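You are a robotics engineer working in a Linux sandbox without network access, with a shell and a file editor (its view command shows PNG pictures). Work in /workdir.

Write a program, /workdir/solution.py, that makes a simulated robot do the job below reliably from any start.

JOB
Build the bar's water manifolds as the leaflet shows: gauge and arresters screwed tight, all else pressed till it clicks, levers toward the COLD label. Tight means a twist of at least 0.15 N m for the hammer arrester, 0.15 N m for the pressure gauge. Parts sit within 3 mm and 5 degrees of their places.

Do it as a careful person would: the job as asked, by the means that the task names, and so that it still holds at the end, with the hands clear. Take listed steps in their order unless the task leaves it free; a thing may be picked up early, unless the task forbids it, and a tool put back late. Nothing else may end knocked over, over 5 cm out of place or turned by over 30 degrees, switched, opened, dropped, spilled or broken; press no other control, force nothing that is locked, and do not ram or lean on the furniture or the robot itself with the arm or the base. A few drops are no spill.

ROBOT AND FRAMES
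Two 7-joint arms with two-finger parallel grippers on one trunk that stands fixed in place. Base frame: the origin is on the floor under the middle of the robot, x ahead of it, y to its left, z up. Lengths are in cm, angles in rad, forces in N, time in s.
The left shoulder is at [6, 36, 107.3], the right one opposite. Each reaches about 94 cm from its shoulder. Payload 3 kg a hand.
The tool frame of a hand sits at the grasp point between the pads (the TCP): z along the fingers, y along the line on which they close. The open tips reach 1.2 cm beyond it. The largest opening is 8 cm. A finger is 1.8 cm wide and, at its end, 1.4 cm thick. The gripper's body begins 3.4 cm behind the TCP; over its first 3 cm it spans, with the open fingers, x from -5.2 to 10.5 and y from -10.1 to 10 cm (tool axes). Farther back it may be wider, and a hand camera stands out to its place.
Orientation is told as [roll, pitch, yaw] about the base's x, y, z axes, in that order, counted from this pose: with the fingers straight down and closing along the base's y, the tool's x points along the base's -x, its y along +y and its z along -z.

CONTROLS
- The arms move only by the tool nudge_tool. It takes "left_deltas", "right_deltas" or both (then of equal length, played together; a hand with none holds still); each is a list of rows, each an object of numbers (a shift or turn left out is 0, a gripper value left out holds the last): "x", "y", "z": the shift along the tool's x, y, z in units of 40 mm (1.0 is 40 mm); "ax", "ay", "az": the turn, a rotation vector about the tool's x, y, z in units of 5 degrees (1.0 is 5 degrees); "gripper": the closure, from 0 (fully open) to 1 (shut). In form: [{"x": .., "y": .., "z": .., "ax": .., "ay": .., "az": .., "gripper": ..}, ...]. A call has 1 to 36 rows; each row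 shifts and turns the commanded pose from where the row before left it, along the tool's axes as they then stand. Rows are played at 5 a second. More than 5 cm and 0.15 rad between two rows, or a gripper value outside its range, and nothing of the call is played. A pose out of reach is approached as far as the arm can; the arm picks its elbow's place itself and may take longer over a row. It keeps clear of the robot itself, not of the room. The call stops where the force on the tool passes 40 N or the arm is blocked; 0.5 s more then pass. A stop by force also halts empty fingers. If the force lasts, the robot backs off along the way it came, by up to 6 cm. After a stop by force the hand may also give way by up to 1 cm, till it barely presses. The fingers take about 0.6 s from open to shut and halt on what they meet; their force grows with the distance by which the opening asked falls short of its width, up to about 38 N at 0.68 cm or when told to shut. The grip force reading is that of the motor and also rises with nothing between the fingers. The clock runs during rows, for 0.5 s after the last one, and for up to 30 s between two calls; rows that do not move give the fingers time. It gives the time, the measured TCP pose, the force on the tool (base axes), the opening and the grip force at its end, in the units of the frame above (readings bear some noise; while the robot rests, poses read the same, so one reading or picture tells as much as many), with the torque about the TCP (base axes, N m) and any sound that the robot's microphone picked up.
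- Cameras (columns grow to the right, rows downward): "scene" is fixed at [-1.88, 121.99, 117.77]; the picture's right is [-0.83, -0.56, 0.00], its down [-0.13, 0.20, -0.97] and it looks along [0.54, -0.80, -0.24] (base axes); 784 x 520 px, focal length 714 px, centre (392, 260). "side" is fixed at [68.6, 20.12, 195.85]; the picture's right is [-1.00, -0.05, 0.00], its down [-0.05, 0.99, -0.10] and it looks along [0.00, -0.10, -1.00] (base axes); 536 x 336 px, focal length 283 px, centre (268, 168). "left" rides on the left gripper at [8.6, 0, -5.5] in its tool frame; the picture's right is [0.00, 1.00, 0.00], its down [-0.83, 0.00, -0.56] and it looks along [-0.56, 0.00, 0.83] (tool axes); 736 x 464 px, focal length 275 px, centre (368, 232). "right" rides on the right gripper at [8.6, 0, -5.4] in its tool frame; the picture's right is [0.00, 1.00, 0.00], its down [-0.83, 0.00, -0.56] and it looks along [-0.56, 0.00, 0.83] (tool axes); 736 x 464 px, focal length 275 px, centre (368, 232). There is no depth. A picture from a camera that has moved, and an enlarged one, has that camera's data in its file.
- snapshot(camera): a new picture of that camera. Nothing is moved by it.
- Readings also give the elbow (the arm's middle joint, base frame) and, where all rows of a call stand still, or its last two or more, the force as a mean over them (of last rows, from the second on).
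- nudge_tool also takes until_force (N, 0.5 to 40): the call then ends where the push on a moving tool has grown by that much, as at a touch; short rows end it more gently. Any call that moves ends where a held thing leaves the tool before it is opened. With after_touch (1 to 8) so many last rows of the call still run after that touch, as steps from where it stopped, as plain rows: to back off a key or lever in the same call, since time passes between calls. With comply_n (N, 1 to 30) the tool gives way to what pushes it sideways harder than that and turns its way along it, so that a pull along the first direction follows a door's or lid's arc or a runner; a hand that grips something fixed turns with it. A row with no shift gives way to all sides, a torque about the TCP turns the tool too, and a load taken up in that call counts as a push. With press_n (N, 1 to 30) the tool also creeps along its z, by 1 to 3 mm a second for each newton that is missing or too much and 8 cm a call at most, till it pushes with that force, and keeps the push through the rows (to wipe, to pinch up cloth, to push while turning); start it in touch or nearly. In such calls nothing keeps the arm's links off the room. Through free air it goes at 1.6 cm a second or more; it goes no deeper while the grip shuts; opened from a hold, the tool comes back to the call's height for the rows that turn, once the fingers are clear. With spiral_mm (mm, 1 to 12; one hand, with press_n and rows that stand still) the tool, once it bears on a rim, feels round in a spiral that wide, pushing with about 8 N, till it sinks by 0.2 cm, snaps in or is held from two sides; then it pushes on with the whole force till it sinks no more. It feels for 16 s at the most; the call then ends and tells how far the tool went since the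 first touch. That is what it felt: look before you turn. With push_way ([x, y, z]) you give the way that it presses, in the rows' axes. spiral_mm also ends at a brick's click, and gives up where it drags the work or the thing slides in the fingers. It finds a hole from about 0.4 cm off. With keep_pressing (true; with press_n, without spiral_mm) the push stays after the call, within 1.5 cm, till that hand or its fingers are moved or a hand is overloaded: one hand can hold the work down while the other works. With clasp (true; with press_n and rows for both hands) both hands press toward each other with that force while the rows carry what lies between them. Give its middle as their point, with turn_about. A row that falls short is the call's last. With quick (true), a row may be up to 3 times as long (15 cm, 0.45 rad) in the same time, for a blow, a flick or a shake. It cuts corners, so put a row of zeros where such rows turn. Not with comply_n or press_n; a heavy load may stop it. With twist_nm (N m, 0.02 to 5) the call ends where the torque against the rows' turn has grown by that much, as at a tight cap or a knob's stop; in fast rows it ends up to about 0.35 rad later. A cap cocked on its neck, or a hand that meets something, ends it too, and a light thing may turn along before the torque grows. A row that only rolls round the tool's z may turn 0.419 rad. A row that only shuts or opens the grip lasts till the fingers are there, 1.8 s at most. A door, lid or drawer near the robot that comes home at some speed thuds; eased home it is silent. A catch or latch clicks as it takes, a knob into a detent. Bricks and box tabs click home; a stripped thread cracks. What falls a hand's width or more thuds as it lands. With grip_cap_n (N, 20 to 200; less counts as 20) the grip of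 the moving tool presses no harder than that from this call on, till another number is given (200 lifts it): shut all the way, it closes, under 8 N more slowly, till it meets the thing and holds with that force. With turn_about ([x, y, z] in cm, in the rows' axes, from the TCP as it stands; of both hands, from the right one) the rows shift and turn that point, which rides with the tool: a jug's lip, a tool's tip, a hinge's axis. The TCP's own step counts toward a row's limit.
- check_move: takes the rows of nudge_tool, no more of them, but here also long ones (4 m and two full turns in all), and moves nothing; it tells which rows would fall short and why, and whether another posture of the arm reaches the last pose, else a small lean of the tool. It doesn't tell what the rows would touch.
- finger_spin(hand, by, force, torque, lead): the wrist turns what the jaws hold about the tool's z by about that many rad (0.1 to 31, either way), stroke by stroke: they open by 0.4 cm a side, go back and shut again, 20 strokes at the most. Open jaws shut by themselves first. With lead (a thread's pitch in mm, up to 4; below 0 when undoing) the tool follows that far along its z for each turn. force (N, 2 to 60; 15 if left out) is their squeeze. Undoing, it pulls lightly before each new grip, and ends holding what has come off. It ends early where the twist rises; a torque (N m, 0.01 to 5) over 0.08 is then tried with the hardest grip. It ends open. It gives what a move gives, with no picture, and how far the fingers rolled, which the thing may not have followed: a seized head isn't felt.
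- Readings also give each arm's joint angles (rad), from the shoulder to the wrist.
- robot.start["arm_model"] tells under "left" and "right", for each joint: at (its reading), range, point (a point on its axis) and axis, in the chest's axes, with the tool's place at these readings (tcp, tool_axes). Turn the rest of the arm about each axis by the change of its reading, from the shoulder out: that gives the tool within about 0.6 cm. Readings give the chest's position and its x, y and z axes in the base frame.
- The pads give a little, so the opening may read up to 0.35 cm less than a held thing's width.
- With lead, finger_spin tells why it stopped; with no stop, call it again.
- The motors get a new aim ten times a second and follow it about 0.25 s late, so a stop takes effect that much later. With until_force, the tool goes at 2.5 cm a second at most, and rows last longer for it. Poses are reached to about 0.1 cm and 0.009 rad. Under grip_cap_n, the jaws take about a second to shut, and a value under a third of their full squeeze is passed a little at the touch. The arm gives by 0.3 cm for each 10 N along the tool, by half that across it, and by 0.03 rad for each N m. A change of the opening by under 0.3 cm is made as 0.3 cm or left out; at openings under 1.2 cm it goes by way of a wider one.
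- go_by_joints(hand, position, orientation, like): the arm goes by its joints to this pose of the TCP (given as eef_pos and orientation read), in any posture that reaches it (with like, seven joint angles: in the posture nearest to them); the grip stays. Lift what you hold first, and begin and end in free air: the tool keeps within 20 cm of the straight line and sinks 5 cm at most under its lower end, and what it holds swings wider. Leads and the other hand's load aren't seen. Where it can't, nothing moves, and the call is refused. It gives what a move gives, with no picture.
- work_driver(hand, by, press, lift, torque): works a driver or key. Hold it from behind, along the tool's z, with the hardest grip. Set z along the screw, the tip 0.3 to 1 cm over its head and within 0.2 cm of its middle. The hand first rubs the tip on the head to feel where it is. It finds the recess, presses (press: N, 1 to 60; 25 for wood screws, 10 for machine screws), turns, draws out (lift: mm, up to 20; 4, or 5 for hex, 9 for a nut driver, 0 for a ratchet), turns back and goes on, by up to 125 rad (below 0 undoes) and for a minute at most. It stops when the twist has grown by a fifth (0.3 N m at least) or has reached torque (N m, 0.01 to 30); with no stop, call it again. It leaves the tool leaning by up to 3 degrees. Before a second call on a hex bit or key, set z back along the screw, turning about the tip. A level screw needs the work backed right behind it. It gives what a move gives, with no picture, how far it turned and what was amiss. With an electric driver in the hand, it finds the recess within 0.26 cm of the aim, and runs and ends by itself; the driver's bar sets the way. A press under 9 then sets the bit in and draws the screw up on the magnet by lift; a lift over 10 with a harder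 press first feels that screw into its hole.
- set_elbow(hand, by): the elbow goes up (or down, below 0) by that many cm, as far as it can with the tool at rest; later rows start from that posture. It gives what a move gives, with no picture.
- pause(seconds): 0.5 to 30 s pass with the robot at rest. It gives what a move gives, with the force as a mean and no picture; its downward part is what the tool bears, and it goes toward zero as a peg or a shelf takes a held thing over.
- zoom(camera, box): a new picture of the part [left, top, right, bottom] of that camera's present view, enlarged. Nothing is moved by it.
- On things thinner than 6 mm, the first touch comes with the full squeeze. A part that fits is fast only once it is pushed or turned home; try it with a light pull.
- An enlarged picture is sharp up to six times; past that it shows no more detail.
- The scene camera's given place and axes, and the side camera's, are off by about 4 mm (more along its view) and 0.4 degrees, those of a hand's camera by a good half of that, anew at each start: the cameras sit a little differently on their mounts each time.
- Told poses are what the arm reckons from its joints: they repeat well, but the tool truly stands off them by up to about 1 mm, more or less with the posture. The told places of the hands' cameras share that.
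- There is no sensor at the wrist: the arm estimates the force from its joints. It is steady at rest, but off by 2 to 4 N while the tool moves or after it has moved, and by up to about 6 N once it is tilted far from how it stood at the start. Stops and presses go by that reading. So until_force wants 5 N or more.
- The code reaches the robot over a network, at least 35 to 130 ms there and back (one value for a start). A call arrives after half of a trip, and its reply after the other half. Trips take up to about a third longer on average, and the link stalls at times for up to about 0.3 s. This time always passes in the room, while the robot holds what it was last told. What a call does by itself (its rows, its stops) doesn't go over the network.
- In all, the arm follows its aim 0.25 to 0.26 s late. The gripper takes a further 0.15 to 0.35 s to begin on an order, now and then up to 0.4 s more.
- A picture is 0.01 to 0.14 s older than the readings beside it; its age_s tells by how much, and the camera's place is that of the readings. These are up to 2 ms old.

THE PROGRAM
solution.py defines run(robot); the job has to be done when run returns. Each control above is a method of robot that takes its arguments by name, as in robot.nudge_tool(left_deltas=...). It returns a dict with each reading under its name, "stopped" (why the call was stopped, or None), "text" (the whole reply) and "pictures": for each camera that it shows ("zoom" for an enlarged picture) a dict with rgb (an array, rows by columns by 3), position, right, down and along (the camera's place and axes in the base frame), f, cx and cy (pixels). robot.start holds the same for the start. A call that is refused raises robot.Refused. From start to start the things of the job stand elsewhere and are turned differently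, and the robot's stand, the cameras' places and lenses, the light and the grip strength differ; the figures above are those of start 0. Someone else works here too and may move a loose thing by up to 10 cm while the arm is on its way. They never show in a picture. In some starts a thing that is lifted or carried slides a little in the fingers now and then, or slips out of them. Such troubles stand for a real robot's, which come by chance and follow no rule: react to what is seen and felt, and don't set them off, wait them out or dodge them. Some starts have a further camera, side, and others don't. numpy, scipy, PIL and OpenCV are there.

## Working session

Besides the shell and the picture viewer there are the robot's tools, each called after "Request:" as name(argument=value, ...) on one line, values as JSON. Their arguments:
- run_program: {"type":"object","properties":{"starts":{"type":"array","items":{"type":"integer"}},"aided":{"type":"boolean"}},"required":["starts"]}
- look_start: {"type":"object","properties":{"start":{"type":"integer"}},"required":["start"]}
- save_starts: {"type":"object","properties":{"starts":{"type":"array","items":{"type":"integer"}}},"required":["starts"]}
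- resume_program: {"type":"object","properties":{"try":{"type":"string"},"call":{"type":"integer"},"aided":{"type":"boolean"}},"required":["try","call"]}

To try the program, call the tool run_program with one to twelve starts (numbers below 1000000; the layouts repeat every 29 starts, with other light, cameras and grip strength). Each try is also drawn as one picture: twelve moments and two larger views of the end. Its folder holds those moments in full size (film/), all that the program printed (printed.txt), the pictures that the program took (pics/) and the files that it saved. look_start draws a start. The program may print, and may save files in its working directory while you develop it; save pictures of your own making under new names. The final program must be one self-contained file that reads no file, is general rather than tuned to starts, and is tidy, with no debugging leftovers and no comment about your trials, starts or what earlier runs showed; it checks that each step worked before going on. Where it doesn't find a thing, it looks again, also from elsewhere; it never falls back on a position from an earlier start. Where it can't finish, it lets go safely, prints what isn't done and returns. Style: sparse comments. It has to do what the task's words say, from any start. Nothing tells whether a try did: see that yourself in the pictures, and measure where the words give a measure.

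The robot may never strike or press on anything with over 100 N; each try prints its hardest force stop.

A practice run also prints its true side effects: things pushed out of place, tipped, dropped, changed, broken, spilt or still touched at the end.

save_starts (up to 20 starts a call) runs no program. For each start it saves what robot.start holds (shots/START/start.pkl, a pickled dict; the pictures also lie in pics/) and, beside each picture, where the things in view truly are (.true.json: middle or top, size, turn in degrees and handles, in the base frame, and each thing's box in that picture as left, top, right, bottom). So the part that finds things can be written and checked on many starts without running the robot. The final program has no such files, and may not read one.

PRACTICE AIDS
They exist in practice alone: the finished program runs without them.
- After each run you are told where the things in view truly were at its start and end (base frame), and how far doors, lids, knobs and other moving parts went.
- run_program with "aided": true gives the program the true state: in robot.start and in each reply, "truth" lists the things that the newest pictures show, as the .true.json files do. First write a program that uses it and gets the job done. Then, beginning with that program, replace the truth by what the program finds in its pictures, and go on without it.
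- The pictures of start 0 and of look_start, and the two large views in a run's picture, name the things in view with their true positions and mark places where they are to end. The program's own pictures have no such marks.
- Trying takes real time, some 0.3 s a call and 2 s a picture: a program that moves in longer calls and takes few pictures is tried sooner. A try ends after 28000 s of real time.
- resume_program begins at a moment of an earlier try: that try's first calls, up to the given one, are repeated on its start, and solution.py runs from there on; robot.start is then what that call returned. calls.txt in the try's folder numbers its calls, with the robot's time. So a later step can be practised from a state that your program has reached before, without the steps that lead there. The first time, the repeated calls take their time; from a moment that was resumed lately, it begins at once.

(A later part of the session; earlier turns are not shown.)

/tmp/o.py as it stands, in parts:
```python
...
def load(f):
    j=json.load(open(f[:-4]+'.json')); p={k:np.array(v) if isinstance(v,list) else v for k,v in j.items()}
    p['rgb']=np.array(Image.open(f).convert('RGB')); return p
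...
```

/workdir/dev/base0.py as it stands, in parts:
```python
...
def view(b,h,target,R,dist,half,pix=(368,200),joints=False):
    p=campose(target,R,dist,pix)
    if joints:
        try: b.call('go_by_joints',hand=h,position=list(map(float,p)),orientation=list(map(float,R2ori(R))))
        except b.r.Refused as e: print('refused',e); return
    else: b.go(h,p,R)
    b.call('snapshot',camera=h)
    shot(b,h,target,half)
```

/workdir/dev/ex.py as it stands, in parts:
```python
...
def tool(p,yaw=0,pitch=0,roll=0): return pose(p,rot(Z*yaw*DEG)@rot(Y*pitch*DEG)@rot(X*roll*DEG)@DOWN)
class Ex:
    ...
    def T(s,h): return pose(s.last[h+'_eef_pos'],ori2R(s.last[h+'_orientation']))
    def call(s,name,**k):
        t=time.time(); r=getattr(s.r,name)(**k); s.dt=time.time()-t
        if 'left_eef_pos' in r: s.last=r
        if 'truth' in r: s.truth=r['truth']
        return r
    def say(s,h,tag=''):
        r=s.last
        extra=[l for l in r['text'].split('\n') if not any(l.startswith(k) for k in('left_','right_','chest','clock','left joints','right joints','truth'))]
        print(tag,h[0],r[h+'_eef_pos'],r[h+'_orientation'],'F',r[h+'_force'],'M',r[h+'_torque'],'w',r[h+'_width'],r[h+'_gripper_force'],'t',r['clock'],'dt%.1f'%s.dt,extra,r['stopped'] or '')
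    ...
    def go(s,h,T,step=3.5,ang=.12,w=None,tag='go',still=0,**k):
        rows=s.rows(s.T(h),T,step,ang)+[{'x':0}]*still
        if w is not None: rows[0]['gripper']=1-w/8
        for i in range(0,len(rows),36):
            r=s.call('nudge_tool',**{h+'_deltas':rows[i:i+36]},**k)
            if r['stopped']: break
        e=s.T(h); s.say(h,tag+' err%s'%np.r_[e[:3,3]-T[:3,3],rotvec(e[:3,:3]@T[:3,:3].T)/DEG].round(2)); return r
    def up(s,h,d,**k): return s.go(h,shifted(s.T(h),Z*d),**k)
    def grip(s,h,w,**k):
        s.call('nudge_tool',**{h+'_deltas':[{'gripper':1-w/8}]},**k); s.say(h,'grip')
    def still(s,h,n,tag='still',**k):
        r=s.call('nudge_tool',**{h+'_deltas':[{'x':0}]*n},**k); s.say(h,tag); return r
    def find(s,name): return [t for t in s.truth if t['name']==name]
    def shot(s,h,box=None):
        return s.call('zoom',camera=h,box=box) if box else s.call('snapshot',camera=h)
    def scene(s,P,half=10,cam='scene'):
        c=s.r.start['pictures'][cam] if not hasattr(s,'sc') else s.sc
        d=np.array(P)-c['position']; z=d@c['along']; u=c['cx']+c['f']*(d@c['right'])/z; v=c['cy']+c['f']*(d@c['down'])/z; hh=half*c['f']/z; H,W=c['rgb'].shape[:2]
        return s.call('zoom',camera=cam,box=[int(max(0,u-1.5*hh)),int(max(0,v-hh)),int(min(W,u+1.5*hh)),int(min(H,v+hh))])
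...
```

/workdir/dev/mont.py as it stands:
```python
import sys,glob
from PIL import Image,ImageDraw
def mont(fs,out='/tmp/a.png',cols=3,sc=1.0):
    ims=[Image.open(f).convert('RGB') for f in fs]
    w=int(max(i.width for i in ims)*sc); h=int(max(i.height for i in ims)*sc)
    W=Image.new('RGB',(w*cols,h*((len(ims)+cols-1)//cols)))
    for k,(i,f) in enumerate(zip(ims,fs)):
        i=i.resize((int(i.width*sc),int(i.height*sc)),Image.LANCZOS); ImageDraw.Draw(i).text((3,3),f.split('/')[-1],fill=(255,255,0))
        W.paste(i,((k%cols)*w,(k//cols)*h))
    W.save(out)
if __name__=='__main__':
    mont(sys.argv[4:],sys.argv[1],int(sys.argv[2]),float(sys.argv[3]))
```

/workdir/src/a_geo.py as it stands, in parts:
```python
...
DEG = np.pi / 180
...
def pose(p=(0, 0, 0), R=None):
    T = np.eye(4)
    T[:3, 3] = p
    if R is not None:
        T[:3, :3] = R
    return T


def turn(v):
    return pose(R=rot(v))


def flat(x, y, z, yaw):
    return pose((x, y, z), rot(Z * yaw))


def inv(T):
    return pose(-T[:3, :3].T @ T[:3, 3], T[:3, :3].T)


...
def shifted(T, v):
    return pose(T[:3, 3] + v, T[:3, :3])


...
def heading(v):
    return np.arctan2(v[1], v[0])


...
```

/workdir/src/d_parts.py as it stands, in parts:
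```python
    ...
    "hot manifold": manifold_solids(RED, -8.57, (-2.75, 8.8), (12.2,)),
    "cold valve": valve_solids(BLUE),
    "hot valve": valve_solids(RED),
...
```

View /tmp/a.png

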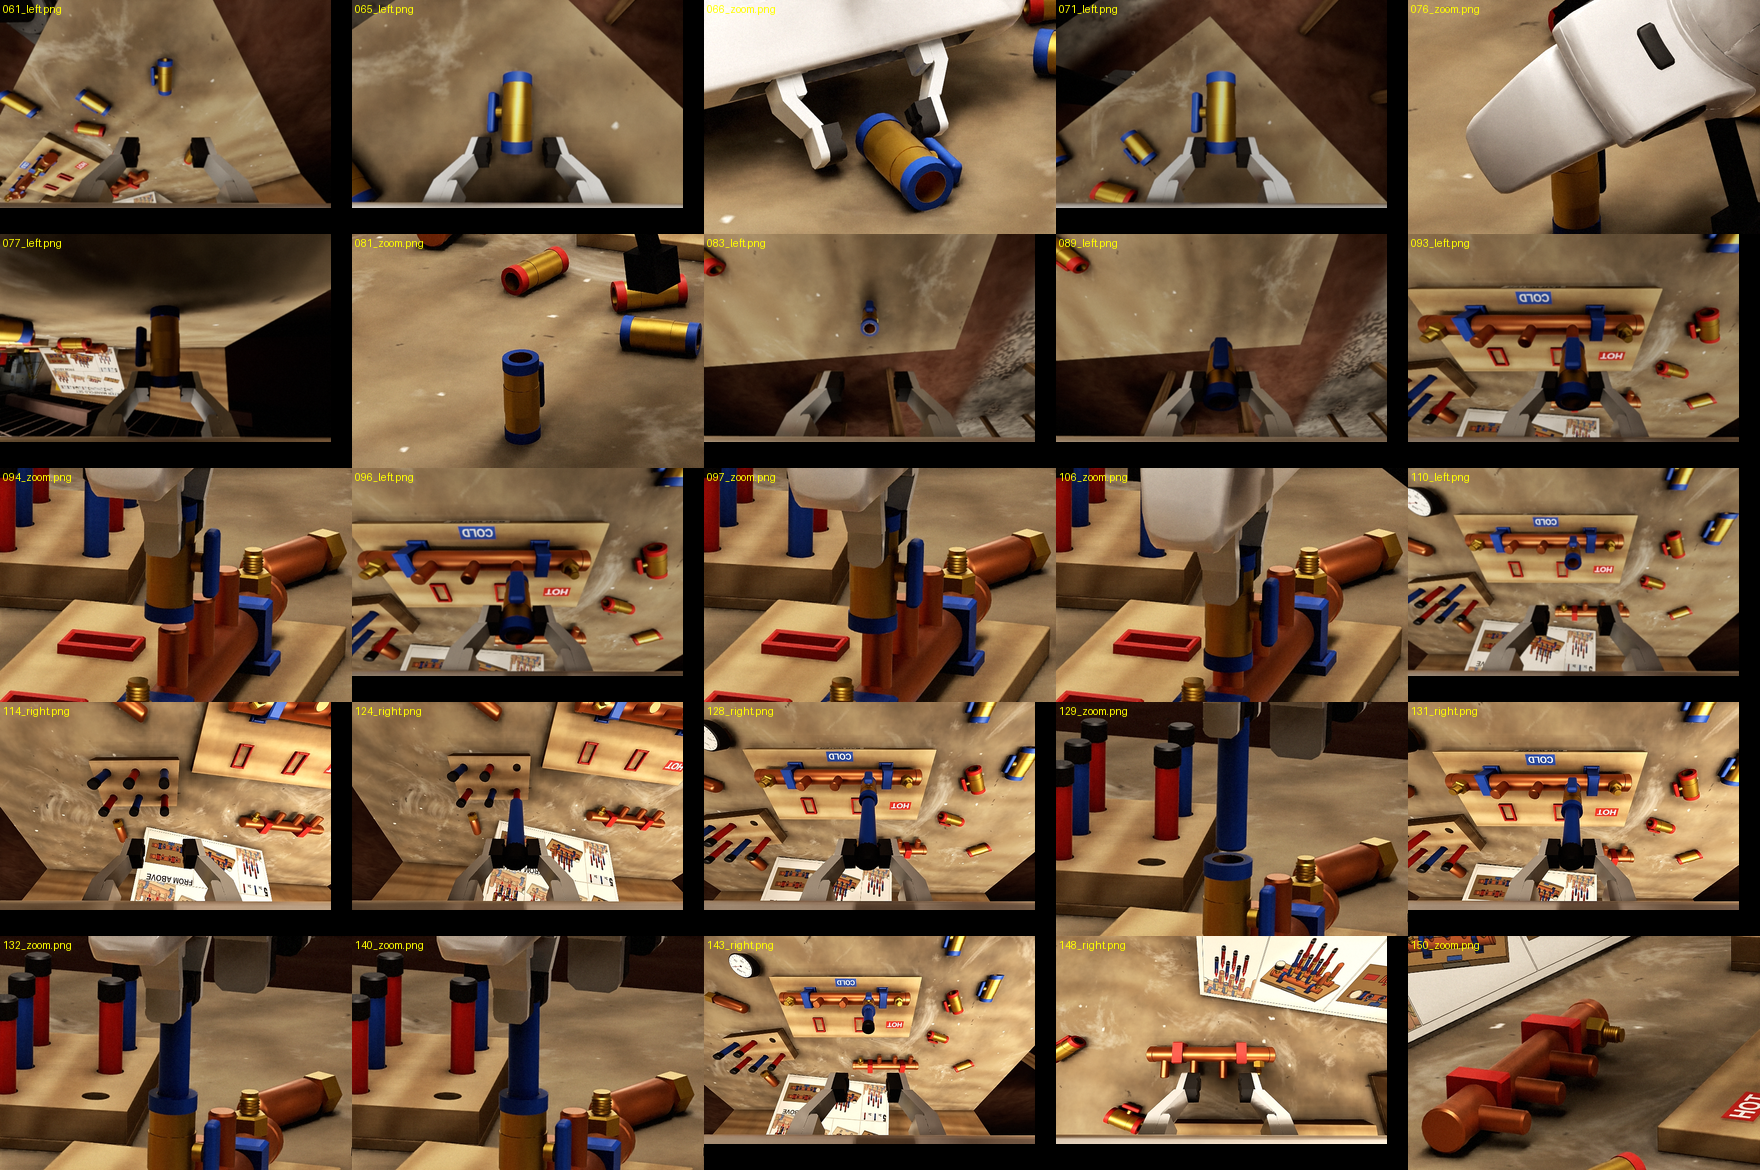

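```bash
cd /workdir; cat > solution.py <<'E'
exec(open('/workdir/dev/ex.py').read())
import pickle
def lying_valve(c,psi):
    psi*=DEG; y=np.array([np.cos(psi)*np.cos(14*DEG),np.sin(psi)*np.cos(14*DEG),-np.sin(14*DEG)]); z=np.array([-np.sin(psi),np.cos(psi),0])
    return pose([c[0]-.63*np.cos(psi),c[1]-.63*np.sin(psi),75.25],np.c_[np.cross(y,z),y,z])
def near(e,name,P): return min(e.find(name),key=lambda t:np.linalg.norm(np.array(t['centre'])-P))
def press(e,h,name,N):
    for f in (10,20,30):
        r=e.still(h,8,'press%d'%f,press_n=f); print(near(e,name,N))
        if 'heard' in r: return
    for i in range(3):
        r=e.call('nudge_tool',**{h+'_deltas':[{'z':.03},{'x':0},{'x':0}]}); e.say(h,'more'); print(near(e,name,N))
        if 'heard' in r or r['stopped']: return
def pull(e,h,name,N):
    e.go(h,shifted(e.T(h),Z*.01)); e.grip(h,3.6); e.go(h,e.T(h),still=2); e.grip(h,0)
    e.go(h,shifted(e.T(h),Z*.8),step=.1,until_force=6,tag='pull'); print(near(e,name,N))
def valve(e,h,c,psi,flip,N):
    FL=[1,1,.001,.001,.001,.2]
    V=lying_valve(c,psi)
    if flip: V=V@turn(Y*np.pi)
    u=V[:3,2]; yaw=heading(u)/DEG; yaw-=360*(yaw>110); print(u,yaw)
    e.go(h,tool(V[:3,3]+Z*22,yaw/2),w=4.2); e.go(h,tool(V[:3,3]+Z*22,yaw)); e.go(h,tool(V[:3,3]+Z*8,yaw)); e.shot(h,[268,60,468,200])
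    P=V[:3,3]+u*3.2; P[2]=75.7; G=tool(P,yaw,42)
    e.go(h,shifted(G,Z*10)); e.go(h,shifted(G,Z*3)); e.go(h,G,step=1)
    e.grip(h,0); e.up(h,4,step=1); e.up(h,8); e.shot(h,[268,120,468,380])
    Q=np.array([62,50,74+6.25]); D=tool(Q,-20,-48)
    e.go(h,tool(Q+Z*12,(yaw-20)/2)); e.go(h,shifted(D,Z*8)); e.go(h,shifted(D,Z*1)); e.go(h,shifted(D,-Z*.5),step=.15,until_force=5)
    e.grip(h,4.2); e.go(h,shifted(e.T(h),Z*12)); e.scene(Q-Z*3,4)
    S=D@inv(G)@V; a=near(e,'cold valve',Q); print(a)
    lv=heading(S[:3,1])/DEG; y=lv+180-360*(lv>-70); G=tool(np.r_[np.array(a['centre'][:2])-.63*S[:2,1],74+5.2],y)
    e.go(h,tool(Q+Z*12,y/2));e.go(h,shifted(G,Z*12)); e.shot(h,[318,100,418,200]); e.go(h,shifted(G,Z*5)); e.go(h,G,step=1); e.grip(h,0); e.up(h,16)
    e.go(h,tool(Q+Z*16,y/2)); e.go(h,tool(N+Z*(6.6+5.2+8))); e.go(h,tool(N+Z*(6.6+5.2+.5)),step=1)
    e.go(h,tool(N+Z*(4.3+5.2)),step=.15,until_force=6)
    if e.T(h)[2,3]>75.8+6.6+5.2-.4: e.still(h,3,'spiral',press_n=10,spiral_mm=4)
    press(e,h,'cold valve',N); e.scene(N+Z*8,6); pull(e,h,'cold valve',N); e.go(h,shifted(e.T(h),-Z*.9),step=.1,until_force=10)
    e.grip(h,4); e.up(h,14)
def stub(e,h,c,N):
    G=tool(c+[82.4],7); e.go(h,shifted(G,Z*20),w=3.2); e.go(h,shifted(G,Z*3)); e.go(h,G,step=1); e.grip(h,0)
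    e.up(h,3,step=.5); e.up(h,18)
    e.go(h,tool(N+Z*(10.7+7.6+8))); e.go(h,tool(N+Z*(10.7+7.6+.5)),step=1)
    e.go(h,tool(N+Z*(8.3+7.6)),step=.15,until_force=6)
    if e.T(h)[2,3]>75.8+10.7+7.6-.4: e.still(h,3,'spiral',press_n=10,spiral_mm=4)
    press(e,h,'pipe stub',N+Z*12); e.scene(N+Z*12,6); pull(e,h,'pipe stub',N+Z*12); e.go(h,shifted(e.T(h),-Z*.9),step=.1,until_force=10)
    e.grip(h,3.2); e.up(h,12)
def run(robot):
    e=Ex(robot); e.sc=pickle.load(open('/workdir/shots/12/start.pkl','rb'))['pictures']['scene']
    e.go('right',tool([45,-45,105]))
    N1=np.array([59.25,-2.33+5.5,75.8]); N2=N1-Y*11
    valve(e,'left',[62.3,47.6],-131,True,N2)
    valve(e,'left',[57.5,33.1],-86,False,N1)
    e.go('left',tool([45,45,105]))
    stub(e,'right',[72.1,-26.2],N2); stub(e,'right',[73.6,-38.1],N1)
E
```

```text
(no output)
```

Request:
resume_program(try="runs/007_start12", call=46, aided=true)

```text
start 12: the program ran to its end; ended at 292 s after 134 calls; force stops 0; side effects: none; picture: runs/012_start12/film.png
truly, at the start (base frame, cm): manifold board middle [69.0, -2.3, 75.3], turned -89.0 degrees; hot manifold middle [83.0, 9.2, 75.8], turned -90.0 degrees; hot valve middle [72.5, 24.7, 75.1], turned -18.0 degrees; pipe stub middle [78.0, -25.4, 79.0], turned -83.0 degrees; hot valve middle [61.3, 25.7, 75.1], turned -55.0 degrees; pipe stub middle [72.9, -32.2, 79.0], turned -83.0 degrees; hot valve middle [85.4, 38.9, 75.1], turned 36.0 degrees; pipe stub middle [79.6, -37.3, 79.0], turned -83.0 degrees; hammer arrester middle [61.3, -34.3, 75.3], turned 64.0 degrees; cold manifold middle [52.8, 2.3, 77.3], turned -92.0 degrees; cold valve middle [47.6, 21.0, 75.1], turned -91.0 degrees; pipe stub middle [72.1, -26.2, 79.0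], turned -83.0 degrees; cold valve middle [62.3, 47.6, 75.1], turned -131.0 degrees; pipe stub middle [78.8, -31.4, 79.0], turned -83.0 degrees; cold valve middle [57.5, 33.1, 75.1], turned -86.0 degrees; pipe stub middle [73.6, -38.1, 79.0], turned -83.0 degrees
truly, at the end (base frame, cm): manifold board middle [63.2, -2.3, 75.3], turned -90.0 degrees; hot manifold middle [83.0, 9.2, 75.8], turned -90.0 degrees; hot valve middle [72.5, 24.7, 75.1], turned -18.0 degrees; pipe stub middle [78.0, -25.5, 79.0], turned -82.0 degrees; hot valve middle [61.3, 25.7, 75.1], turned -55.0 degrees; pipe stub middle [72.9, -32.2, 79.0], turned -82.0 degrees; hot valve middle [85.4, 38.9, 75.1], turned 36.0 degrees; pipe stub middle [79.6, -37.4, 79.0], turned -82.0 degrees; hammer arrester middle [61.3, -34.3, 75.3], turned 64.0 degrees; cold manifold middle [59.2, -2.3, 79.1], turned -90.0 degrees; cold valve middle [47.6, 21.0, 75.1], turned -92.0 degrees; pipe stub middle [59.2, -7.8, 88.6], turned -90.0 degrees; cold valve middle [58.6, -7.8, 83.4], turned -90.0 degrees; pipe stub middle [78.8, -31.5, 79.0], turned -82.0 degrees; cold valve middle [58.6, 3.2, 83.4], turned 95.0 degrees; pipe stub middle [59.2, 3.2, 88.6], turned -92.0 degrees
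 8.4], 'yaw': -89.0, 'tilt': 2, 'foot_top_z': [84.4, 92.9]}
more r [59.32, 3.7, 91.97] [-0.005, -0.01, 0.0] F [-3.4, -4.1, 33.6] M [0.01, 0.24, -0.1] w 1.85 43.5 t 279.6 dt1.1 [] 
{'name': 'pipe stub', 'centre': [59.3, 3.5, 88.6], 'size': [1.8, 1.8, 8.4], 'yaw': -89.0, 'tilt': 3, 'foot_top_z': [84.4, 92.9]}
more r [59.34, 3.71, 91.96] [-0.005, -0.012, 0.0] F [-2.6, -4.0, 35.2] M [-0.02, 0.16, -0.09] w 1.85 43.8 t 280.7 dt1.2 [] 
{'name': 'pipe stub', 'centre': [59.3, 3.5, 88.6], 'size': [1.8, 1.8, 8.4], 'yaw': -89.0, 'tilt': 3, 'foot_top_z': [84.4, 92.9]}
go err[ 0.    0.01 -0.01 -0.   -0.11  0.  ] r [59.34, 3.72, 91.96] [-0.005, -0.014, 0.0] F [-2.4, -3.8, 35.0] M [0.0, 0.18, -0.08] w 1.85 43.9 t 281.6 dt0.8 [] 
grip r [59.38, 3.72, 91.95] [-0.005, -0.014, 0.0] F [-0.3, -1.1, -0.4] M [0.19, 0.09, 0.01] w 3.64 0.1 t 283.7 dt1.9 [] 
go err[0.01 0.01 0.   0.   0.   0.  ] r [59.39, 3.73, 91.95] [-0.005, -0.014, 0.0] F [-0.4, -1.0, -0.4] M [0.17, 0.06, 0.03] w 3.64 0.0 t 284.8 dt0.9 [] 
grip r [59.39, 3.72, 91.96] [-0.005, -0.014, 0.0] F [-0.5, -1.2, -0.2] M [0.18, 0.05, 0.03] w 1.85 44.2 t 286.0 dt0.8 [] 
pull err[ 0.01  0.02 -0.81  0.    0.11 -0.  ] r [59.4, 3.74, 91.95] [-0.005, -0.012, 0.0] F [-0.1, -0.2, 0.3] M [-0.07, 0.08, 0.11] w 1.85 43.6 t 286.9 dt1.0 ["stopped in row 2 (right hand): the force on the tool changed by as much as was asked; the commanded pose now lies on the row's line, as far along as the tool got"] stopped in row 2 (right hand): the force on the tool changed by as much as was asked; the commanded pose now lies on the row's line, as far along as the tool got
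{'name': 'pipe stub', 'centre': [59.2, 3.6, 88.6], 'size': [1.8, 1.8, 8.4], 'yaw': -90.0, 'tilt': 3, 'foot_top_z': [84.4, 92.9]}
go err[ 0.02  0.01  0.9  -0.   -0.11  0.  ] r [59.42, 3.75, 91.95] [-0.005, -0.014, 0.0] F [-0.1, -0.1, -0.2] M [-0.07, 0.12, 0.13] w 1.85 43.7 t 289.1 dt1.9 ["stopped in row 8 (right hand): the force on the tool changed by as much as was asked; the commanded pose now lies on the row's line, as far along as the tool got"] stopped in row 8 (right hand): the force on the tool changed by as much as was asked; the commanded pose now lies on the row's line, as far along as the tool got
grip r [59.42, 3.75, 91.94] [-0.005, -0.014, 0.0] F [0.0, 0.2, -0.6] M [-0.04, 0.12, 0.13] w 3.25 0.2 t 290.2 dt1.2 [] 
go err[ 0.    0.01  0.03  0.    0.11 -0.  ] r [59.42, 3.76, 103.97] [-0.005, -0.012, 0.0] F [0.1, 0.4, -1.9] M [0.0, -0.06, 0.23] w 3.25 0.1 t 291.6 dt1.0 []
```

```bash
cd /workdir; cat runs/012_start12/printed.txt | sed 's/the commanded pose.*//' | cut -c1-300 | grep -v '^go err.*\[\] $' | grep -v '^grip'; python dev/mont.py /tmp/a.png 4 0.55 $(ls runs/012_start12/pics/*.png | head -25)
```

```text
[-7.54709580e-01  6.56059029e-01  1.18826956e-16] -221.0
go err[ 0.09  0.04  0.66  0.25  0.14 -0.13] l [62.09, 50.04, 80.41] [0.005, -0.834, -0.355] F [1.1, 1.2, 2.8] M [-0.13, 0.03, 0.11] w 2.38 43.9 t 85.9 dt2.0 ["stopped in row 9 (left hand): the force on the tool changed by as much as was asked; 
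{'name': 'cold valve', 'centre': [62.8, 50.4, 77.0], 'size': [2.5, 3.8, 6.1], 'yaw': 146.0, 'tilt': 0, 'foot_top_z': [74.0, 80.1]}
go err[ 0.01 -0.03  2.2   0.11  0.29  0.06] l [59.26, -7.86, 87.5] [0.002, 0.005, 0.001] F [-2.3, 0.5, 0.0] M [0.0, -0.11, 0.07] w 2.48 44.3 t 111.9 dt2.2 ["stopped in row 7 (left hand): the force on the tool changed by as much as was asked; 
spiral l [59.18, -7.82, 86.25] [-0.005, 0.0, 0.003] F [-1.8, 0.9, 0.6] M [-0.06, -0.3, 0.14] w 2.48 44.0 t 115.2 dt3.4 ['the left tool went since the first touch: [-0.05, 0.05, -0.64]', 'stopped in row 3 (left hand): it sank and bears again, or is held from two sides; 
press10 l [59.19, -7.84, 86.21] [-0.001, 0.0, 0.004] F [-4.2, 3.6, 10.4] M [0.07, -0.17, 0.1] w 2.48 43.9 t 117.4 dt2.3 [] 
{'name': 'cold valve', 'centre': [58.6, -7.8, 84.0], 'size': [2.5, 3.8, 6.1], 'yaw': -90.0, 'tilt': 0, 'foot_top_z': [81.0, 87.1]}
press20 l [59.21, -7.86, 86.06] [0.0, 0.002, 0.004] F [-5.8, 5.5, 18.6] M [0.09, 0.14, 0.19] w 2.48 43.8 t 119.6 dt2.0 [] 
{'name': 'cold valve', 'centre': [58.6, -7.8, 83.9], 'size': [2.5, 3.8, 6.1], 'yaw': -90.0, 'tilt': 0, 'foot_top_z': [80.8, 87.0]}
press30 l [59.2, -7.88, 85.59] [0.0, -0.002, 0.004] F [-9.1, 9.0, 28.5] M [0.14, -0.05, 0.17] w 2.48 43.7 t 121.7 dt2.1 ['heard: snap'] 
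{'name': 'cold valve', 'centre': [58.6, -7.9, 83.4], 'size': [2.5, 3.8, 6.1], 'yaw': -90.0, 'tilt': 0, 'foot_top_z': [80.4, 86.5]}
pull err[ 0.    0.   -0.8  -0.    0.11 -0.06] l [59.19, -7.88, 85.59] [-0.002, -0.005, 0.003] F [-1.7, 0.5, 1.0] M [-0.13, -0.12, 0.18] w 2.48 44.1 t 127.6 dt0.9 ["stopped in row 2 (left hand): the force on the tool changed by as much as was asked; 
{'name': 'cold valve', 'centre': [58.6, -7.9, 83.4], 'size': [2.5, 3.8, 6.1], 'yaw': -90.0, 'tilt': 0, 'foot_top_z': [80.4, 86.5]}
go err[ 0.01  0.02  0.9  -0.29  0.11 -0.  ] l [59.2, -7.86, 85.59] [-0.007, -0.003, 0.003] F [-2.1, 0.6, 1.0] M [-0.13, -0.21, 0.1] w 2.48 44.2 t 129.6 dt1.8 ["stopped in row 7 (left hand): the force on the tool changed by as much as was asked; 
[0.99756405 0.06975647 0.        ] 3.999999999999996
go err[ 0.02 -0.05  0.58 -0.06 -0.17 -0.17] l [62.02, 49.95, 80.33] [0.0, -0.841, -0.352] F [-0.6, -0.7, 3.0] M [0.19, 0.27, 0.3] w 2.38 43.8 t 156.9 dt1.9 ["stopped in row 10 (left hand): the force on the tool changed by as much as was asked; 
{'name': 'cold valve', 'centre': [62.4, 49.1, 77.0], 'size': [2.5, 3.8, 6.1], 'yaw': 174.0, 'tilt': 180, 'foot_top_z': [74.0, 80.1]}
press10 l [59.31, 3.15, 85.61] [0.002, 0.004, -0.002] F [-4.3, 2.8, 9.6] M [-0.11, -0.11, 0.06] w 2.48 44.0 t 184.9 dt2.0 [] 
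{'name': 'cold valve', 'centre': [58.6, 3.2, 83.4], 'size': [2.5, 3.8, 6.1], 'yaw': 90.0, 'tilt': 180, 'foot_top_z': [80.4, 86.5]}
press20 l [59.32, 3.16, 85.6] [0.001, 0.002, -0.002] F [-5.6, 2.8, 17.2] M [-0.18, -0.09, 0.07] w 2.48 44.0 t 187.1 dt2.1 [] 
{'name': 'cold valve', 'centre': [58.6, 3.2, 83.4], 'size': [2.5, 3.8, 6.1], 'yaw': 90.0, 'tilt': 180, 'foot_top_z': [80.4, 86.5]}
press30 l [59.33, 3.15, 85.6] [0.002, 0.002, -0.002] F [-10.3, 7.4, 28.8] M [-0.09, 0.03, 0.06] w 2.48 44.3 t 189.2 dt2.1 [] 
{'name': 'cold valve', 'centre': [58.6, 3.2, 83.4], 'size': [2.5, 3.8, 6.1], 'yaw': 90.0, 'tilt': 180, 'foot_top_z': [80.4, 86.5]}
more l [59.32, 3.16, 85.6] [-0.001, -0.002, -0.002] F [-7.4, 5.8, 29.6] M [-0.24, -0.12, 0.14] w 2.48 43.9 t 190.4 dt1.0 [] 
{'name': 'cold valve', 'centre': [58.6, 3.2, 83.4], 'size': [2.5, 3.8, 6.1], 'yaw': 90.0, 'tilt': 180, 'foot_top_z': [80.4, 86.5]}
more l [59.33, 3.15, 85.6] [-0.001, -0.002, -0.002] F [-8.0, 6.2, 31.8] M [-0.24, -0.13, 0.15] w 2.48 43.9 t 191.6 dt1.1 [] 
{'name': 'cold valve', 'centre': [58.6, 3.2, 83.4], 'size': [2.5, 3.8, 6.1], 'yaw': 90.0, 'tilt': 180, 'foot_top_z': [80.4, 86.5]}
more l [59.33, 3.15, 85.6] [-0.001, -0.002, -0.002] F [-9.3, 7.3, 36.1] M [-0.23, -0.09, 0.14] w 2.48 44.4 t 192.7 dt1.1 [] 
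{'name': 'cold valve', 'centre': [58.6, 3.2, 83.4], 'size': [2.5, 3.8, 6.1], 'yaw': 90.0, 'tilt': 180, 'foot_top_z': [80.4, 86.5]}
pull err[-0.02  0.02 -0.81 -0.11  0.11  0.  ] l [59.35, 3.18, 85.56] [-0.002, 0.002, -0.002] F [-1.3, 0.3, -0.1] M [-0.25, -0.09, 0.12] w 2.48 43.8 t 198.7 dt1.2 ["stopped in row 2 (left hand): the force on the tool changed by as much as was asked; 
{'name': 'cold valve', 'centre': [58.6, 3.2, 83.4], 'size': [2.5, 3.8, 6.1], 'yaw': 90.0, 'tilt': 180, 'foot_top_z': [80.4, 86.5]}
go err[-0.01 -0.01  0.9  -0.   -0.11  0.  ] l [59.34, 3.17, 85.56] [-0.002, 0.0, -0.002] F [-1.1, 0.5, 0.0] M [-0.24, -0.1, 0.13] w 2.48 44.4 t 200.7 dt2.0 ["stopped in row 7 (left hand): the force on the tool changed by as much as was asked; 
go err[ 0.03 -0.01  0.37  0.06  0.29 -0.  ] r [59.28, -7.84, 92.07] [0.001, 0.005, 0.0] F [1.1, 1.0, -0.1] M [-0.09, -0.03, -0.02] w 1.85 44.0 t 225.7 dt4.1 ["stopped in row 20 (right hand): the force on the tool changed by as much as was asked; 
press10 r [59.31, -7.82, 92.05] [0.005, 0.004, 0.0] F [-0.3, 1.0, 9.2] M [-0.05, 0.0, -0.03] w 1.85 44.0 t 227.8 dt2.2 [] 
{'name': 'pipe stub', 'centre': [59.3, -7.8, 88.7], 'size': [1.8, 1.8, 8.4], 'yaw': -90.0, 'tilt': 0, 'foot_top_z': [84.5, 92.9]}
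press20 r [59.4, -7.8, 92.05] [0.002, 0.0, 0.0] F [-1.1, -1.2, 20.0] M [-0.18, 0.12, -0.05] w 1.85 44.4 t 230.0 dt2.1 [] 
{'name': 'pipe stub', 'centre': [59.3, -7.8, 88.7], 'size': [1.8, 1.8, 8.4], 'yaw': -90.0, 'tilt': 0, 'foot_top_z': [84.5, 92.9]}
press30 r [59.48, -7.74, 91.95] [0.002, -0.002, 0.0] F [-1.3, -1.8, 28.3] M [-0.18, 0.3, -0.01] w 1.85 44.1 t 232.2 dt2.1 ['heard: snap'] 
{'name': 'pipe stub', 'centre': [59.4, -7.8, 88.6], 'size': [1.8, 1.8, 8.4], 'yaw': -89.0, 'tilt': 1, 'foot_top_z': [84.4, 92.8]}
pull err[-0.04 -0.01 -0.8  -0.   -0.11 -0.  ] r [59.44, -7.75, 91.96] [0.004, -0.005, 0.0] F [3.2, 1.8, -0.4] M [0.15, -0.13, -0.05] w 1.85 44.1 t 238.3 dt0.9 ["stopped in row 2 (right hand): the force on the tool changed by as much as was asked; 
{'name': 'pipe stub', 'centre': [59.3, -7.8, 88.6], 'size': [1.8, 1.8, 8.4], 'yaw': -90.0, 'tilt': 1, 'foot_top_z': [84.4, 92.8]}
go err[-0.11 -0.07  0.88  0.    0.    0.  ] r [59.33, -7.82, 91.94] [0.004, -0.005, 0.0] F [3.4, 1.9, 0.1] M [0.11, -0.08, -0.02] w 1.85 43.4 t 240.3 dt1.8 ["stopped in row 7 (right hand): the force on the tool changed by as much as was asked; 
go err[ 0.06 -0.01  2.35 -0.06 -0.17 -0.  ] r [59.31, 3.16, 94.05] [-0.001, -0.003, 0.0] F [0.0, 0.9, 0.3] M [-0.04, 0.13, 0.19] w 1.85 43.6 t 260.6 dt1.8 ["stopped in row 8 (right hand): the force on the tool changed by as much as was asked; 
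spiral r [59.01, 3.5, 92.02] [-0.01, 0.0, 0.0] F [-0.5, -0.4, 0.7] M [0.1, -0.01, 0.0] w 1.85 44.2 t 270.7 dt9.9 ['the right tool went since the first touch: [-0.32, 0.34, -2.03]', 'stopped in row 3 (right hand): it sank and bears again, or is held from two sides; 
press10 r [59.05, 3.54, 92.01] [-0.01, 0.0, 0.0] F [-1.8, -1.9, 9.6] M [-0.02, 0.09, 0.01] w 1.85 43.6 t 272.9 dt2.1 [] 
{'name': 'pipe stub', 'centre': [59.1, 3.4, 88.6], 'size': [1.8, 1.8, 8.4], 'yaw': -90.0, 'tilt': 2, 'foot_top_z': [84.4, 92.9]}
press20 r [59.13, 3.58, 91.98] [-0.009, 0.0, 0.0] F [-3.3, -2.7, 18.7] M [0.01, 0.22, -0.01] w 1.85 44.5 t 275.1 dt2.3 [] 
{'name': 'pipe stub', 'centre': [59.2, 3.4, 88.6], 'size': [1.8, 1.8, 8.4], 'yaw': -90.0, 'tilt': 2, 'foot_top_z': [84.4, 92.9]}
press30 r [59.26, 3.68, 91.98] [-0.007, -0.007, 0.0] F [-3.5, -4.0, 30.6] M [0.03, 0.24, -0.1] w 1.85 44.6 t 277.2 dt2.3 [] 
{'name': 'pipe stub', 'centre': [59.2, 3.5, 88.6], 'size': [1.8, 1.8, 8.4], 'yaw': -89.0, 'tilt': 2, 'foot_top_z': [84.4, 92.9]}
more r [59.28, 3.69, 91.98] [-0.005, -0.01, 0.0] F [-3.1, -3.8, 32.0] M [0.01, 0.23, -0.09] w 1.85 44.2 t 278.4 dt1.1 [] 
{'name': 'pipe stub', 'centre': [59.3, 3.5, 88.6], 'size': [1.8, 1.8, 8.4], 'yaw': -89.0, 'tilt': 2, 'foot_top_z': [84.4, 92.9]}
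more r [59.32, 3.7, 91.97] [-0.005, -0.01, 0.0] F [-3.4, -4.1, 33.6] M [0.01, 0.24, -0.1] w 1.85 43.5 t 279.6 dt1.1 [] 
{'name': 'pipe stub', 'centre': [59.3, 3.5, 88.6], 'size': [1.8, 1.8, 8.4], 'yaw': -89.0, 'tilt': 3, 'foot_top_z': [84.4, 92.9]}
more r [59.34, 3.71, 91.96] [-0.005, -0.012, 0.0] F [-2.6, -4.0, 35.2] M [-0.02, 0.16, -0.09] w 1.85 43.8 t 280.7 dt1.2 [] 
{'name': 'pipe stub', 'centre': [59.3, 3.5, 88.6], 'size': [1.8, 1.8, 8.4], 'yaw': -89.0, 'tilt': 3, 'foot_top_z': [84.4, 92.9]}
pull err[ 0.01  0.02 -0.81  0.    0.11 -0.  ] r [59.4, 3.74, 91.95] [-0.005, -0.012, 0.0] F [-0.1, -0.2, 0.3] M [-0.07, 0.08, 0.11] w 1.85 43.6 t 286.9 dt1.0 ["stopped in row 2 (right hand): the force on the tool changed by as much as was asked; 
{'name': 'pipe stub', 'centre': [59.2, 3.6, 88.6], 'size': [1.8, 1.8, 8.4], 'yaw': -90.0, 'tilt': 3, 'foot_top_z': [84.4, 92.9]}
go err[ 0.02  0.01  0.9  -0.   -0.11  0.  ] r [59.42, 3.75, 91.95] [-0.005, -0.014, 0.0] F [-0.1, -0.1, -0.2] M [-0.07, 0.12, 0.13] w 1.85 43.7 t 289.1 dt1.9 ["stopped in row 8 (right hand): the force on the tool changed by as much as was asked; 
```

View /tmp/a.png

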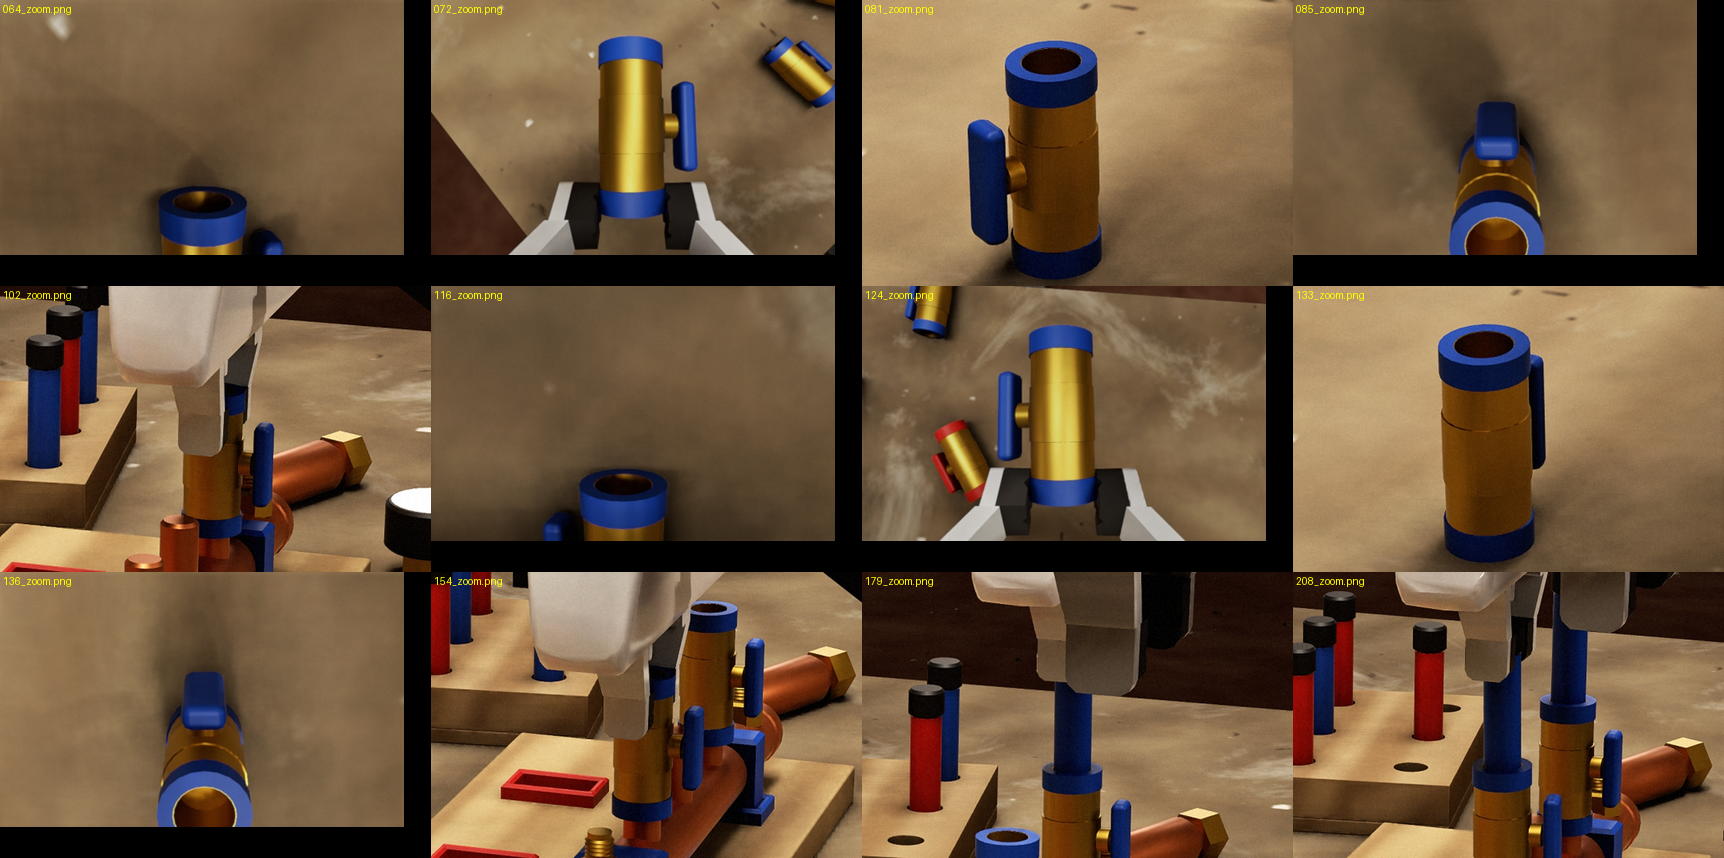

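```bash
cd /workdir; python - <<'E'
import json,glob
for s in range(29):
    th=max((json.load(open(f))['things'] for f in glob.glob(f'shots/{s}/pics/*.true.json')),key=len)
    g=lambda n:[(t['centre'][0],t['centre'][1],t['yaw'],t['tilt']) for t in th if t['name']==n]
    print(s,'B',g('manifold board')[0][:3],'C',g('cold manifold'),'H',g('hot manifold'),'A',g('hammer arrester'),'vt',sorted(set(t[3] for t in g('hot valve')+g('cold valve'))))
E
```

```text
0 B (78.4, 3.1, -87.0) C [(61.9, 9.1, 97.0, 0)] H [(94.2, 37.9, -3.0, 90)] A [(62.7, -17.4, -77.0, 90)] vt [90]
1 B (68.2, 12.7, -92.0) C [(54.7, 13.6, -91.0, 0)] H [(82.4, 44.5, -3.0, 90)] A [(68.8, -12.8, 135.0, 90)] vt [90]
2 B (67.7, -6.0, -85.0) C [(49.4, -5.4, -92.0, 0)] H [(78.3, 35.0, -129.0, 90)] A [(50.1, -25.7, -29.0, 90)] vt [90]
3 B (70.5, -5.7, -88.0) C [(56.3, -6.5, -89.0, 0)] H [(86.0, 33.5, -54.0, 90)] A [(64.4, -34.3, -49.0, 90)] vt [90]
4 B (69.8, 4.3, -90.0) C [(51.7, 7.5, -100.0, 0)] H [(82.0, 44.4, 92.0, 90)] A [(50.0, -14.5, -115.0, 90)] vt [90]
5 B (73.6, 9.8, -85.0) C [(58.3, 6.8, -96.0, 0)] H [(89.5, 47.1, -14.0, 90)] A [(64.5, -33.8, -136.0, 90)] vt [90]
6 B (73.4, -6.1, -91.0) C [(59.5, -6.7, 89.0, 0)] H [(68.4, 32.0, -88.0, 90)] A [(89.2, -35.4, 1.0, 90)] vt [90]
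7 B (72.2, -3.7, -90.0) C [(54.8, -9.3, 86.0, 0)] H [(83.5, 24.5, 175.0, 90)] A [(86.5, -26.1, 103.0, 90)] vt [90]
8 B (73.2, 14.9, -86.0) C [(51.7, 9.8, -81.0, 0)] H [(65.5, 58.3, 95.0, 90)] A [(60.0, -1.0, 90.0, 90)] vt [90]
9 B (70.0, 5.0, -90.0) C [(51.9, -7.5, 69.0, 0)] H [(93.3, 44.2, -47.0, 90)] A [(86.7, -5.5, -86.0, 90)] vt [90]
10 B (72.6, 5.1, 85.0) C [(55.7, 0.5, -81.0, 0)] H [(79.9, 38.1, 111.0, 90)] A [(47.5, -22.3, 19.0, 90)] vt [90]
11 B (71.9, 4.7, 90.0) C [(57.0, 4.5, -81.0, 0)] H [(78.0, 38.0, -90.0, 0)] A [(59.8, -19.7, 96.0, 90)] vt [90]
12 B (69.0, -2.3, -89.0) C [(52.8, 2.3, -92.0, 0)] H [(83.0, 9.2, -90.0, 90)] A [(61.3, -34.3, 64.0, 90)] vt [90]
13 B (72.6, 4.2, -95.0) C [(55.2, -11.7, -86.0, 0)] H [(73.9, 38.6, -105.0, 90)] A [(65.7, -21.4, -128.0, 90)] vt [90]
14 B (70.0, 5.0, -90.0) C [(53.0, 23.4, 104.0, 0)] H [(86.2, 39.4, 134.0, 90)] A [(92.8, -29.7, -97.0, 90)] vt [90]
15 B (73.5, 2.6, -80.0) C [(55.6, 9.9, -82.0, 0)] H [(91.9, 36.5, -1.0, 90)] A [(48.8, -11.4, -147.0, 90)] vt [90]
16 B (71.1, -1.2, 93.0) C [(52.7, -2.0, -72.0, 0)] H [(61.5, 46.8, -11.0, 90)] A [(56.1, -50.0, 166.0, 90)] vt [90]
17 B (80.8, -6.9, -86.0) C [(62.1, -5.4, -93.0, 0)] H [(81.0, 29.9, 3.0, 90)] A [(62.3, -36.0, 112.0, 90)] vt [90]
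18 B (69.8, -2.7, -83.0) C [(50.1, -20.6, -89.0, 0)] H [(93.5, 25.1, 21.0, 90)] A [(89.3, -43.9, 62.0, 90)] vt [90]
19 B (69.4, 5.8, -90.0) C [(55.6, -2.5, 93.0, 0)] H [(80.4, 50.7, -140.0, 90)] A [(62.6, -42.5, 24.0, 90)] vt [90]
20 B (82.6, 15.5, -85.0) C [(67.7, 11.9, -90.0, 0)] H [(91.3, 48.9, -136.0, 90)] A [(60.6, -23.9, -122.0, 90)] vt [90]
21 B (71.6, 10.1, -89.0) C [(54.4, 7.9, 101.0, 0)] H [(85.8, 13.4, 91.0, 90)] A [(62.7, -11.9, 10.0, 90)] vt [90]
22 B (65.9, 3.2, -91.0) C [(53.5, 5.0, -90.0, 0)] H [(91.0, 42.0, 130.0, 90)] A [(92.8, -19.6, 147.0, 90)] vt [90]
23 B (67.4, 7.3, -96.0) C [(51.6, 12.1, -97.0, 0)] H [(76.2, 49.7, 112.0, 90)] A [(60.8, -31.8, 1.0, 90)] vt [90]
24 B (67.6, -2.5, -85.0) C [(52.6, -0.3, -86.0, 0)] H [(85.1, 40.5, -98.0, 90)] A [(51.1, -33.6, 3.0, 90)] vt [90]
25 B (66.2, 12.4, -90.0) C [(53.9, 10.9, -91.0, 0)] H [(79.0, 43.8, -152.0, 90)] A [(68.5, -39.4, -20.0, 90)] vt [90]
26 B (74.8, 14.8, -96.0) C [(54.4, 25.2, 74.0, 0)] H [(89.5, 44.3, -6.0, 90)] A [(57.1, -21.1, -156.0, 90)] vt [90]
27 B (70.0, -5.0, -90.0) C [(56.1, 3.4, 92.0, 0)] H [(85.4, 28.3, -15.0, 90)] A [(54.4, -17.8, 169.0, 90)] vt [90]
28 B (75.9, 2.8, -87.0) C [(50.9, 1.6, -91.0, 0)] H [(68.5, 47.5, 115.0, 90)] A [(68.7, -43.2, 147.0, 90)] vt [90]
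```

```bash
cd /workdir; cat runs/007_start12/solution.py; python dev/mont.py /tmp/a.png 2 1 runs/007_start12/pics/000_left.png runs/007_start12/pics/000_right.png >/dev/null; grep -n "press\|heard" runs/007_start12/printed.txt | cut -c1-200
```

```text
exec(open('/workdir/dev/ex.py').read())
def run(robot):
    e=Ex(robot); h='left'
    e.go('right',tool([45,-50,105]))
    for i in range(3): e.still(h,1)
    for i in range(4): e.call('nudge_tool',left_deltas=[{'x':0.01}]); e.say(h,'tiny')
    m=e.find('cold manifold')[0]; b=e.find('manifold board')[0]; print(m,b)
    M=flat(*m['centre'][:2],74,m['yaw']*DEG); B=flat(*b['centre'][:2],74,b['yaw']*DEG)
    G=tool([0,0,4.9],90)
    e.go(h,shifted(M@G,Z*15),w=3.5); e.shot(h)
    e.go(h,shifted(M@G,Z*4)); e.go(h,M@G,step=1)
    e.call('pause',seconds=1); e.say(h)
    e.grip(h,0); e.up(h,6,step=1.5); e.call('pause',seconds=1); e.say(h,'lifted'); e.shot(h)
    S=B@pose([0,-4,1.8])
    e.go(h,shifted(S@G,Z*4)); e.go(h,shifted(S@G,Z*1.2),step=1); e.shot(h); e.scene(S[:3,3],12)
    e.go(h,shifted(S@G,-Z*.3),step=.1,until_force=8); e.shot(h)
    for p in (8,14,20,30): e.still(h,10,'press%d'%p,press_n=p)
    e.shot(h); e.scene(S[:3,3],12); print(e.find('cold manifold'),e.find('manifold board'))
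    e.up(h,0.15)
    for i in range(6): e.go(h,shifted(e.T(h),-X*1),step=.3,tag='drag')
    e.shot(h); print(e.find('cold manifold'),e.find('manifold board'))
    for i in range(4): e.up(h,0.3,step=.1,tag='pull')
    e.shot(h); e.scene(S[:3,3],12); print(e.find('cold manifold'),e.find('manifold board'))
    e.up(h,-1.5,step=.2,until_force=15)
    e.grip(h,4); e.up(h,15)
20:press8 l [64.99, -2.43, 80.84] [-0.002, 0.0, 0.019] F [-3.5, 2.4, 4.5] M [-0.08, -0.15, 0.19] w 1.57 44.1 t 28.0 dt1.9 [] 
21:press14 l [65.0, -2.43, 80.83] [-0.002, -0.002, 0.019] F [-4.8, 2.6, 10.4] M [-0.04, -0.05, 0.19] w 1.57 43.8 t 30.6 dt1.9 [] 
22:press20 l [65.01, -2.43, 80.85] [-0.002, -0.002, 0.019] F [-8.0, 4.5, 17.5] M [0.01, -0.05, 0.19] w 1.57 44.4 t 33.1 dt2.3 [] 
23:press30 l [64.98, -2.42, 80.73] [-0.004, -0.004, 0.018] F [-12.3, 7.6, 26.8] M [-0.13, 0.03, 0.22] w 1.57 43.7 t 35.7 dt2.1 ['heard: snap'] 
```

```bash
cd /workdir; cp solution.py dev/exp12.py; cat > solution.py <<'E'
exec(open('/workdir/dev/exp12.py').read())
import json
def run(robot):
    e=Ex(robot); e.sc=robot.start['pictures']['scene']; h='left'
    log=[]; call=e.call
    def logged(name,**k):
        r=call(name,**k)
        if 'left_eef_pos' in r: log.append({k:v for k,v in r.items() if k.startswith(('left_','right_'))})
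        return r
    e.call=logged
    e.go('right',tool([45,-50,105]))
    m=e.find('cold manifold')[0]; b=e.find('manifold board')[0]
    M=flat(*m['centre'][:2],74,m['yaw']*DEG); B=flat(*b['centre'][:2],74,b['yaw']*DEG)
    G=tool([0,0,4.9],90)
    e.go(h,shifted(M@G,Z*15),w=3.5); e.go(h,shifted(M@G,Z*4)); e.go(h,M@G,step=1)
    e.grip(h,0); e.up(h,12,step=1.5); e.go(h,e.T(h)@turn(Z*np.pi/2))
    S=B@pose([0,-4,1.8])@turn(Z*np.pi)
    e.go(h,shifted(S@G,Z*12)); e.go(h,shifted(S@G,Z*4)); e.go(h,shifted(S@G,Z*1.2),step=1)
    e.go(h,shifted(S@G,-Z*.3),step=.1,until_force=8)
    press(e,h,'cold manifold',S[:3,3]); e.scene(S[:3,3],12)
    e.grip(h,4); e.up(h,15); e.go(h,tool([55,20,100],-90)); e.go(h,tool([50,40,100],0))
    h='right'; g=pose([52.35,-23.86,74]); G=tool(g[:3,3]+Z*2.7,0)
    e.go(h,shifted(G,Z*18),w=6.5); e.go(h,shifted(G,Z*3)); e.go(h,G,step=1); e.grip(h,0); e.up(h,14)
    N=(S@pose([12.2,0,0]))[:3,3]; print(N)
    e.go(h,tool(N+Z*(5.9+2.7+5),60)); e.go(h,tool(N+Z*(5.9+2.7+.5),60),step=1)
    e.go(h,tool(N+Z*(4.5+2.7),60),step=.15,until_force=6)
    if e.T(h)[2,3]>75.8+5.9+2.7-.4: e.still(h,3,'spiral',press_n=8,spiral_mm=4)
    e.scene(N+Z*7,5)
    for i in range(7):
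        r=e.call('nudge_tool',right_deltas=[{'az':4.5,'z':0.175/4*22.5/360}]*12,twist_nm=.25,grip_cap_n=200); e.say(h,'stroke'); print(r['right_joint angles']); e.scene(N+Z*7,5)
        if r['stopped']: break
        e.grip(h,5.6); e.call('nudge_tool',right_deltas=[{'az':-4.5}]*12); e.say(h,'back'); e.grip(h,0)
    for i in range(3):
        r=e.call('nudge_tool',right_deltas=[{'az':.3}]*2+[{'x':0}]*2); e.say(h,'tight')
    e.grip(h,5.6); e.up(h,12)
    e.call('go_by_joints',hand=h,position=[45,-50,105],orientation=[0,0,0]); e.say(h,'joints')
    valve(e,'left',[62.3,47.6],-131,True,(S@pose([-5.5,0,0]))[:3,3])
    json.dump(log,open('log.json','w'))
E
```

```text
(no output)
```

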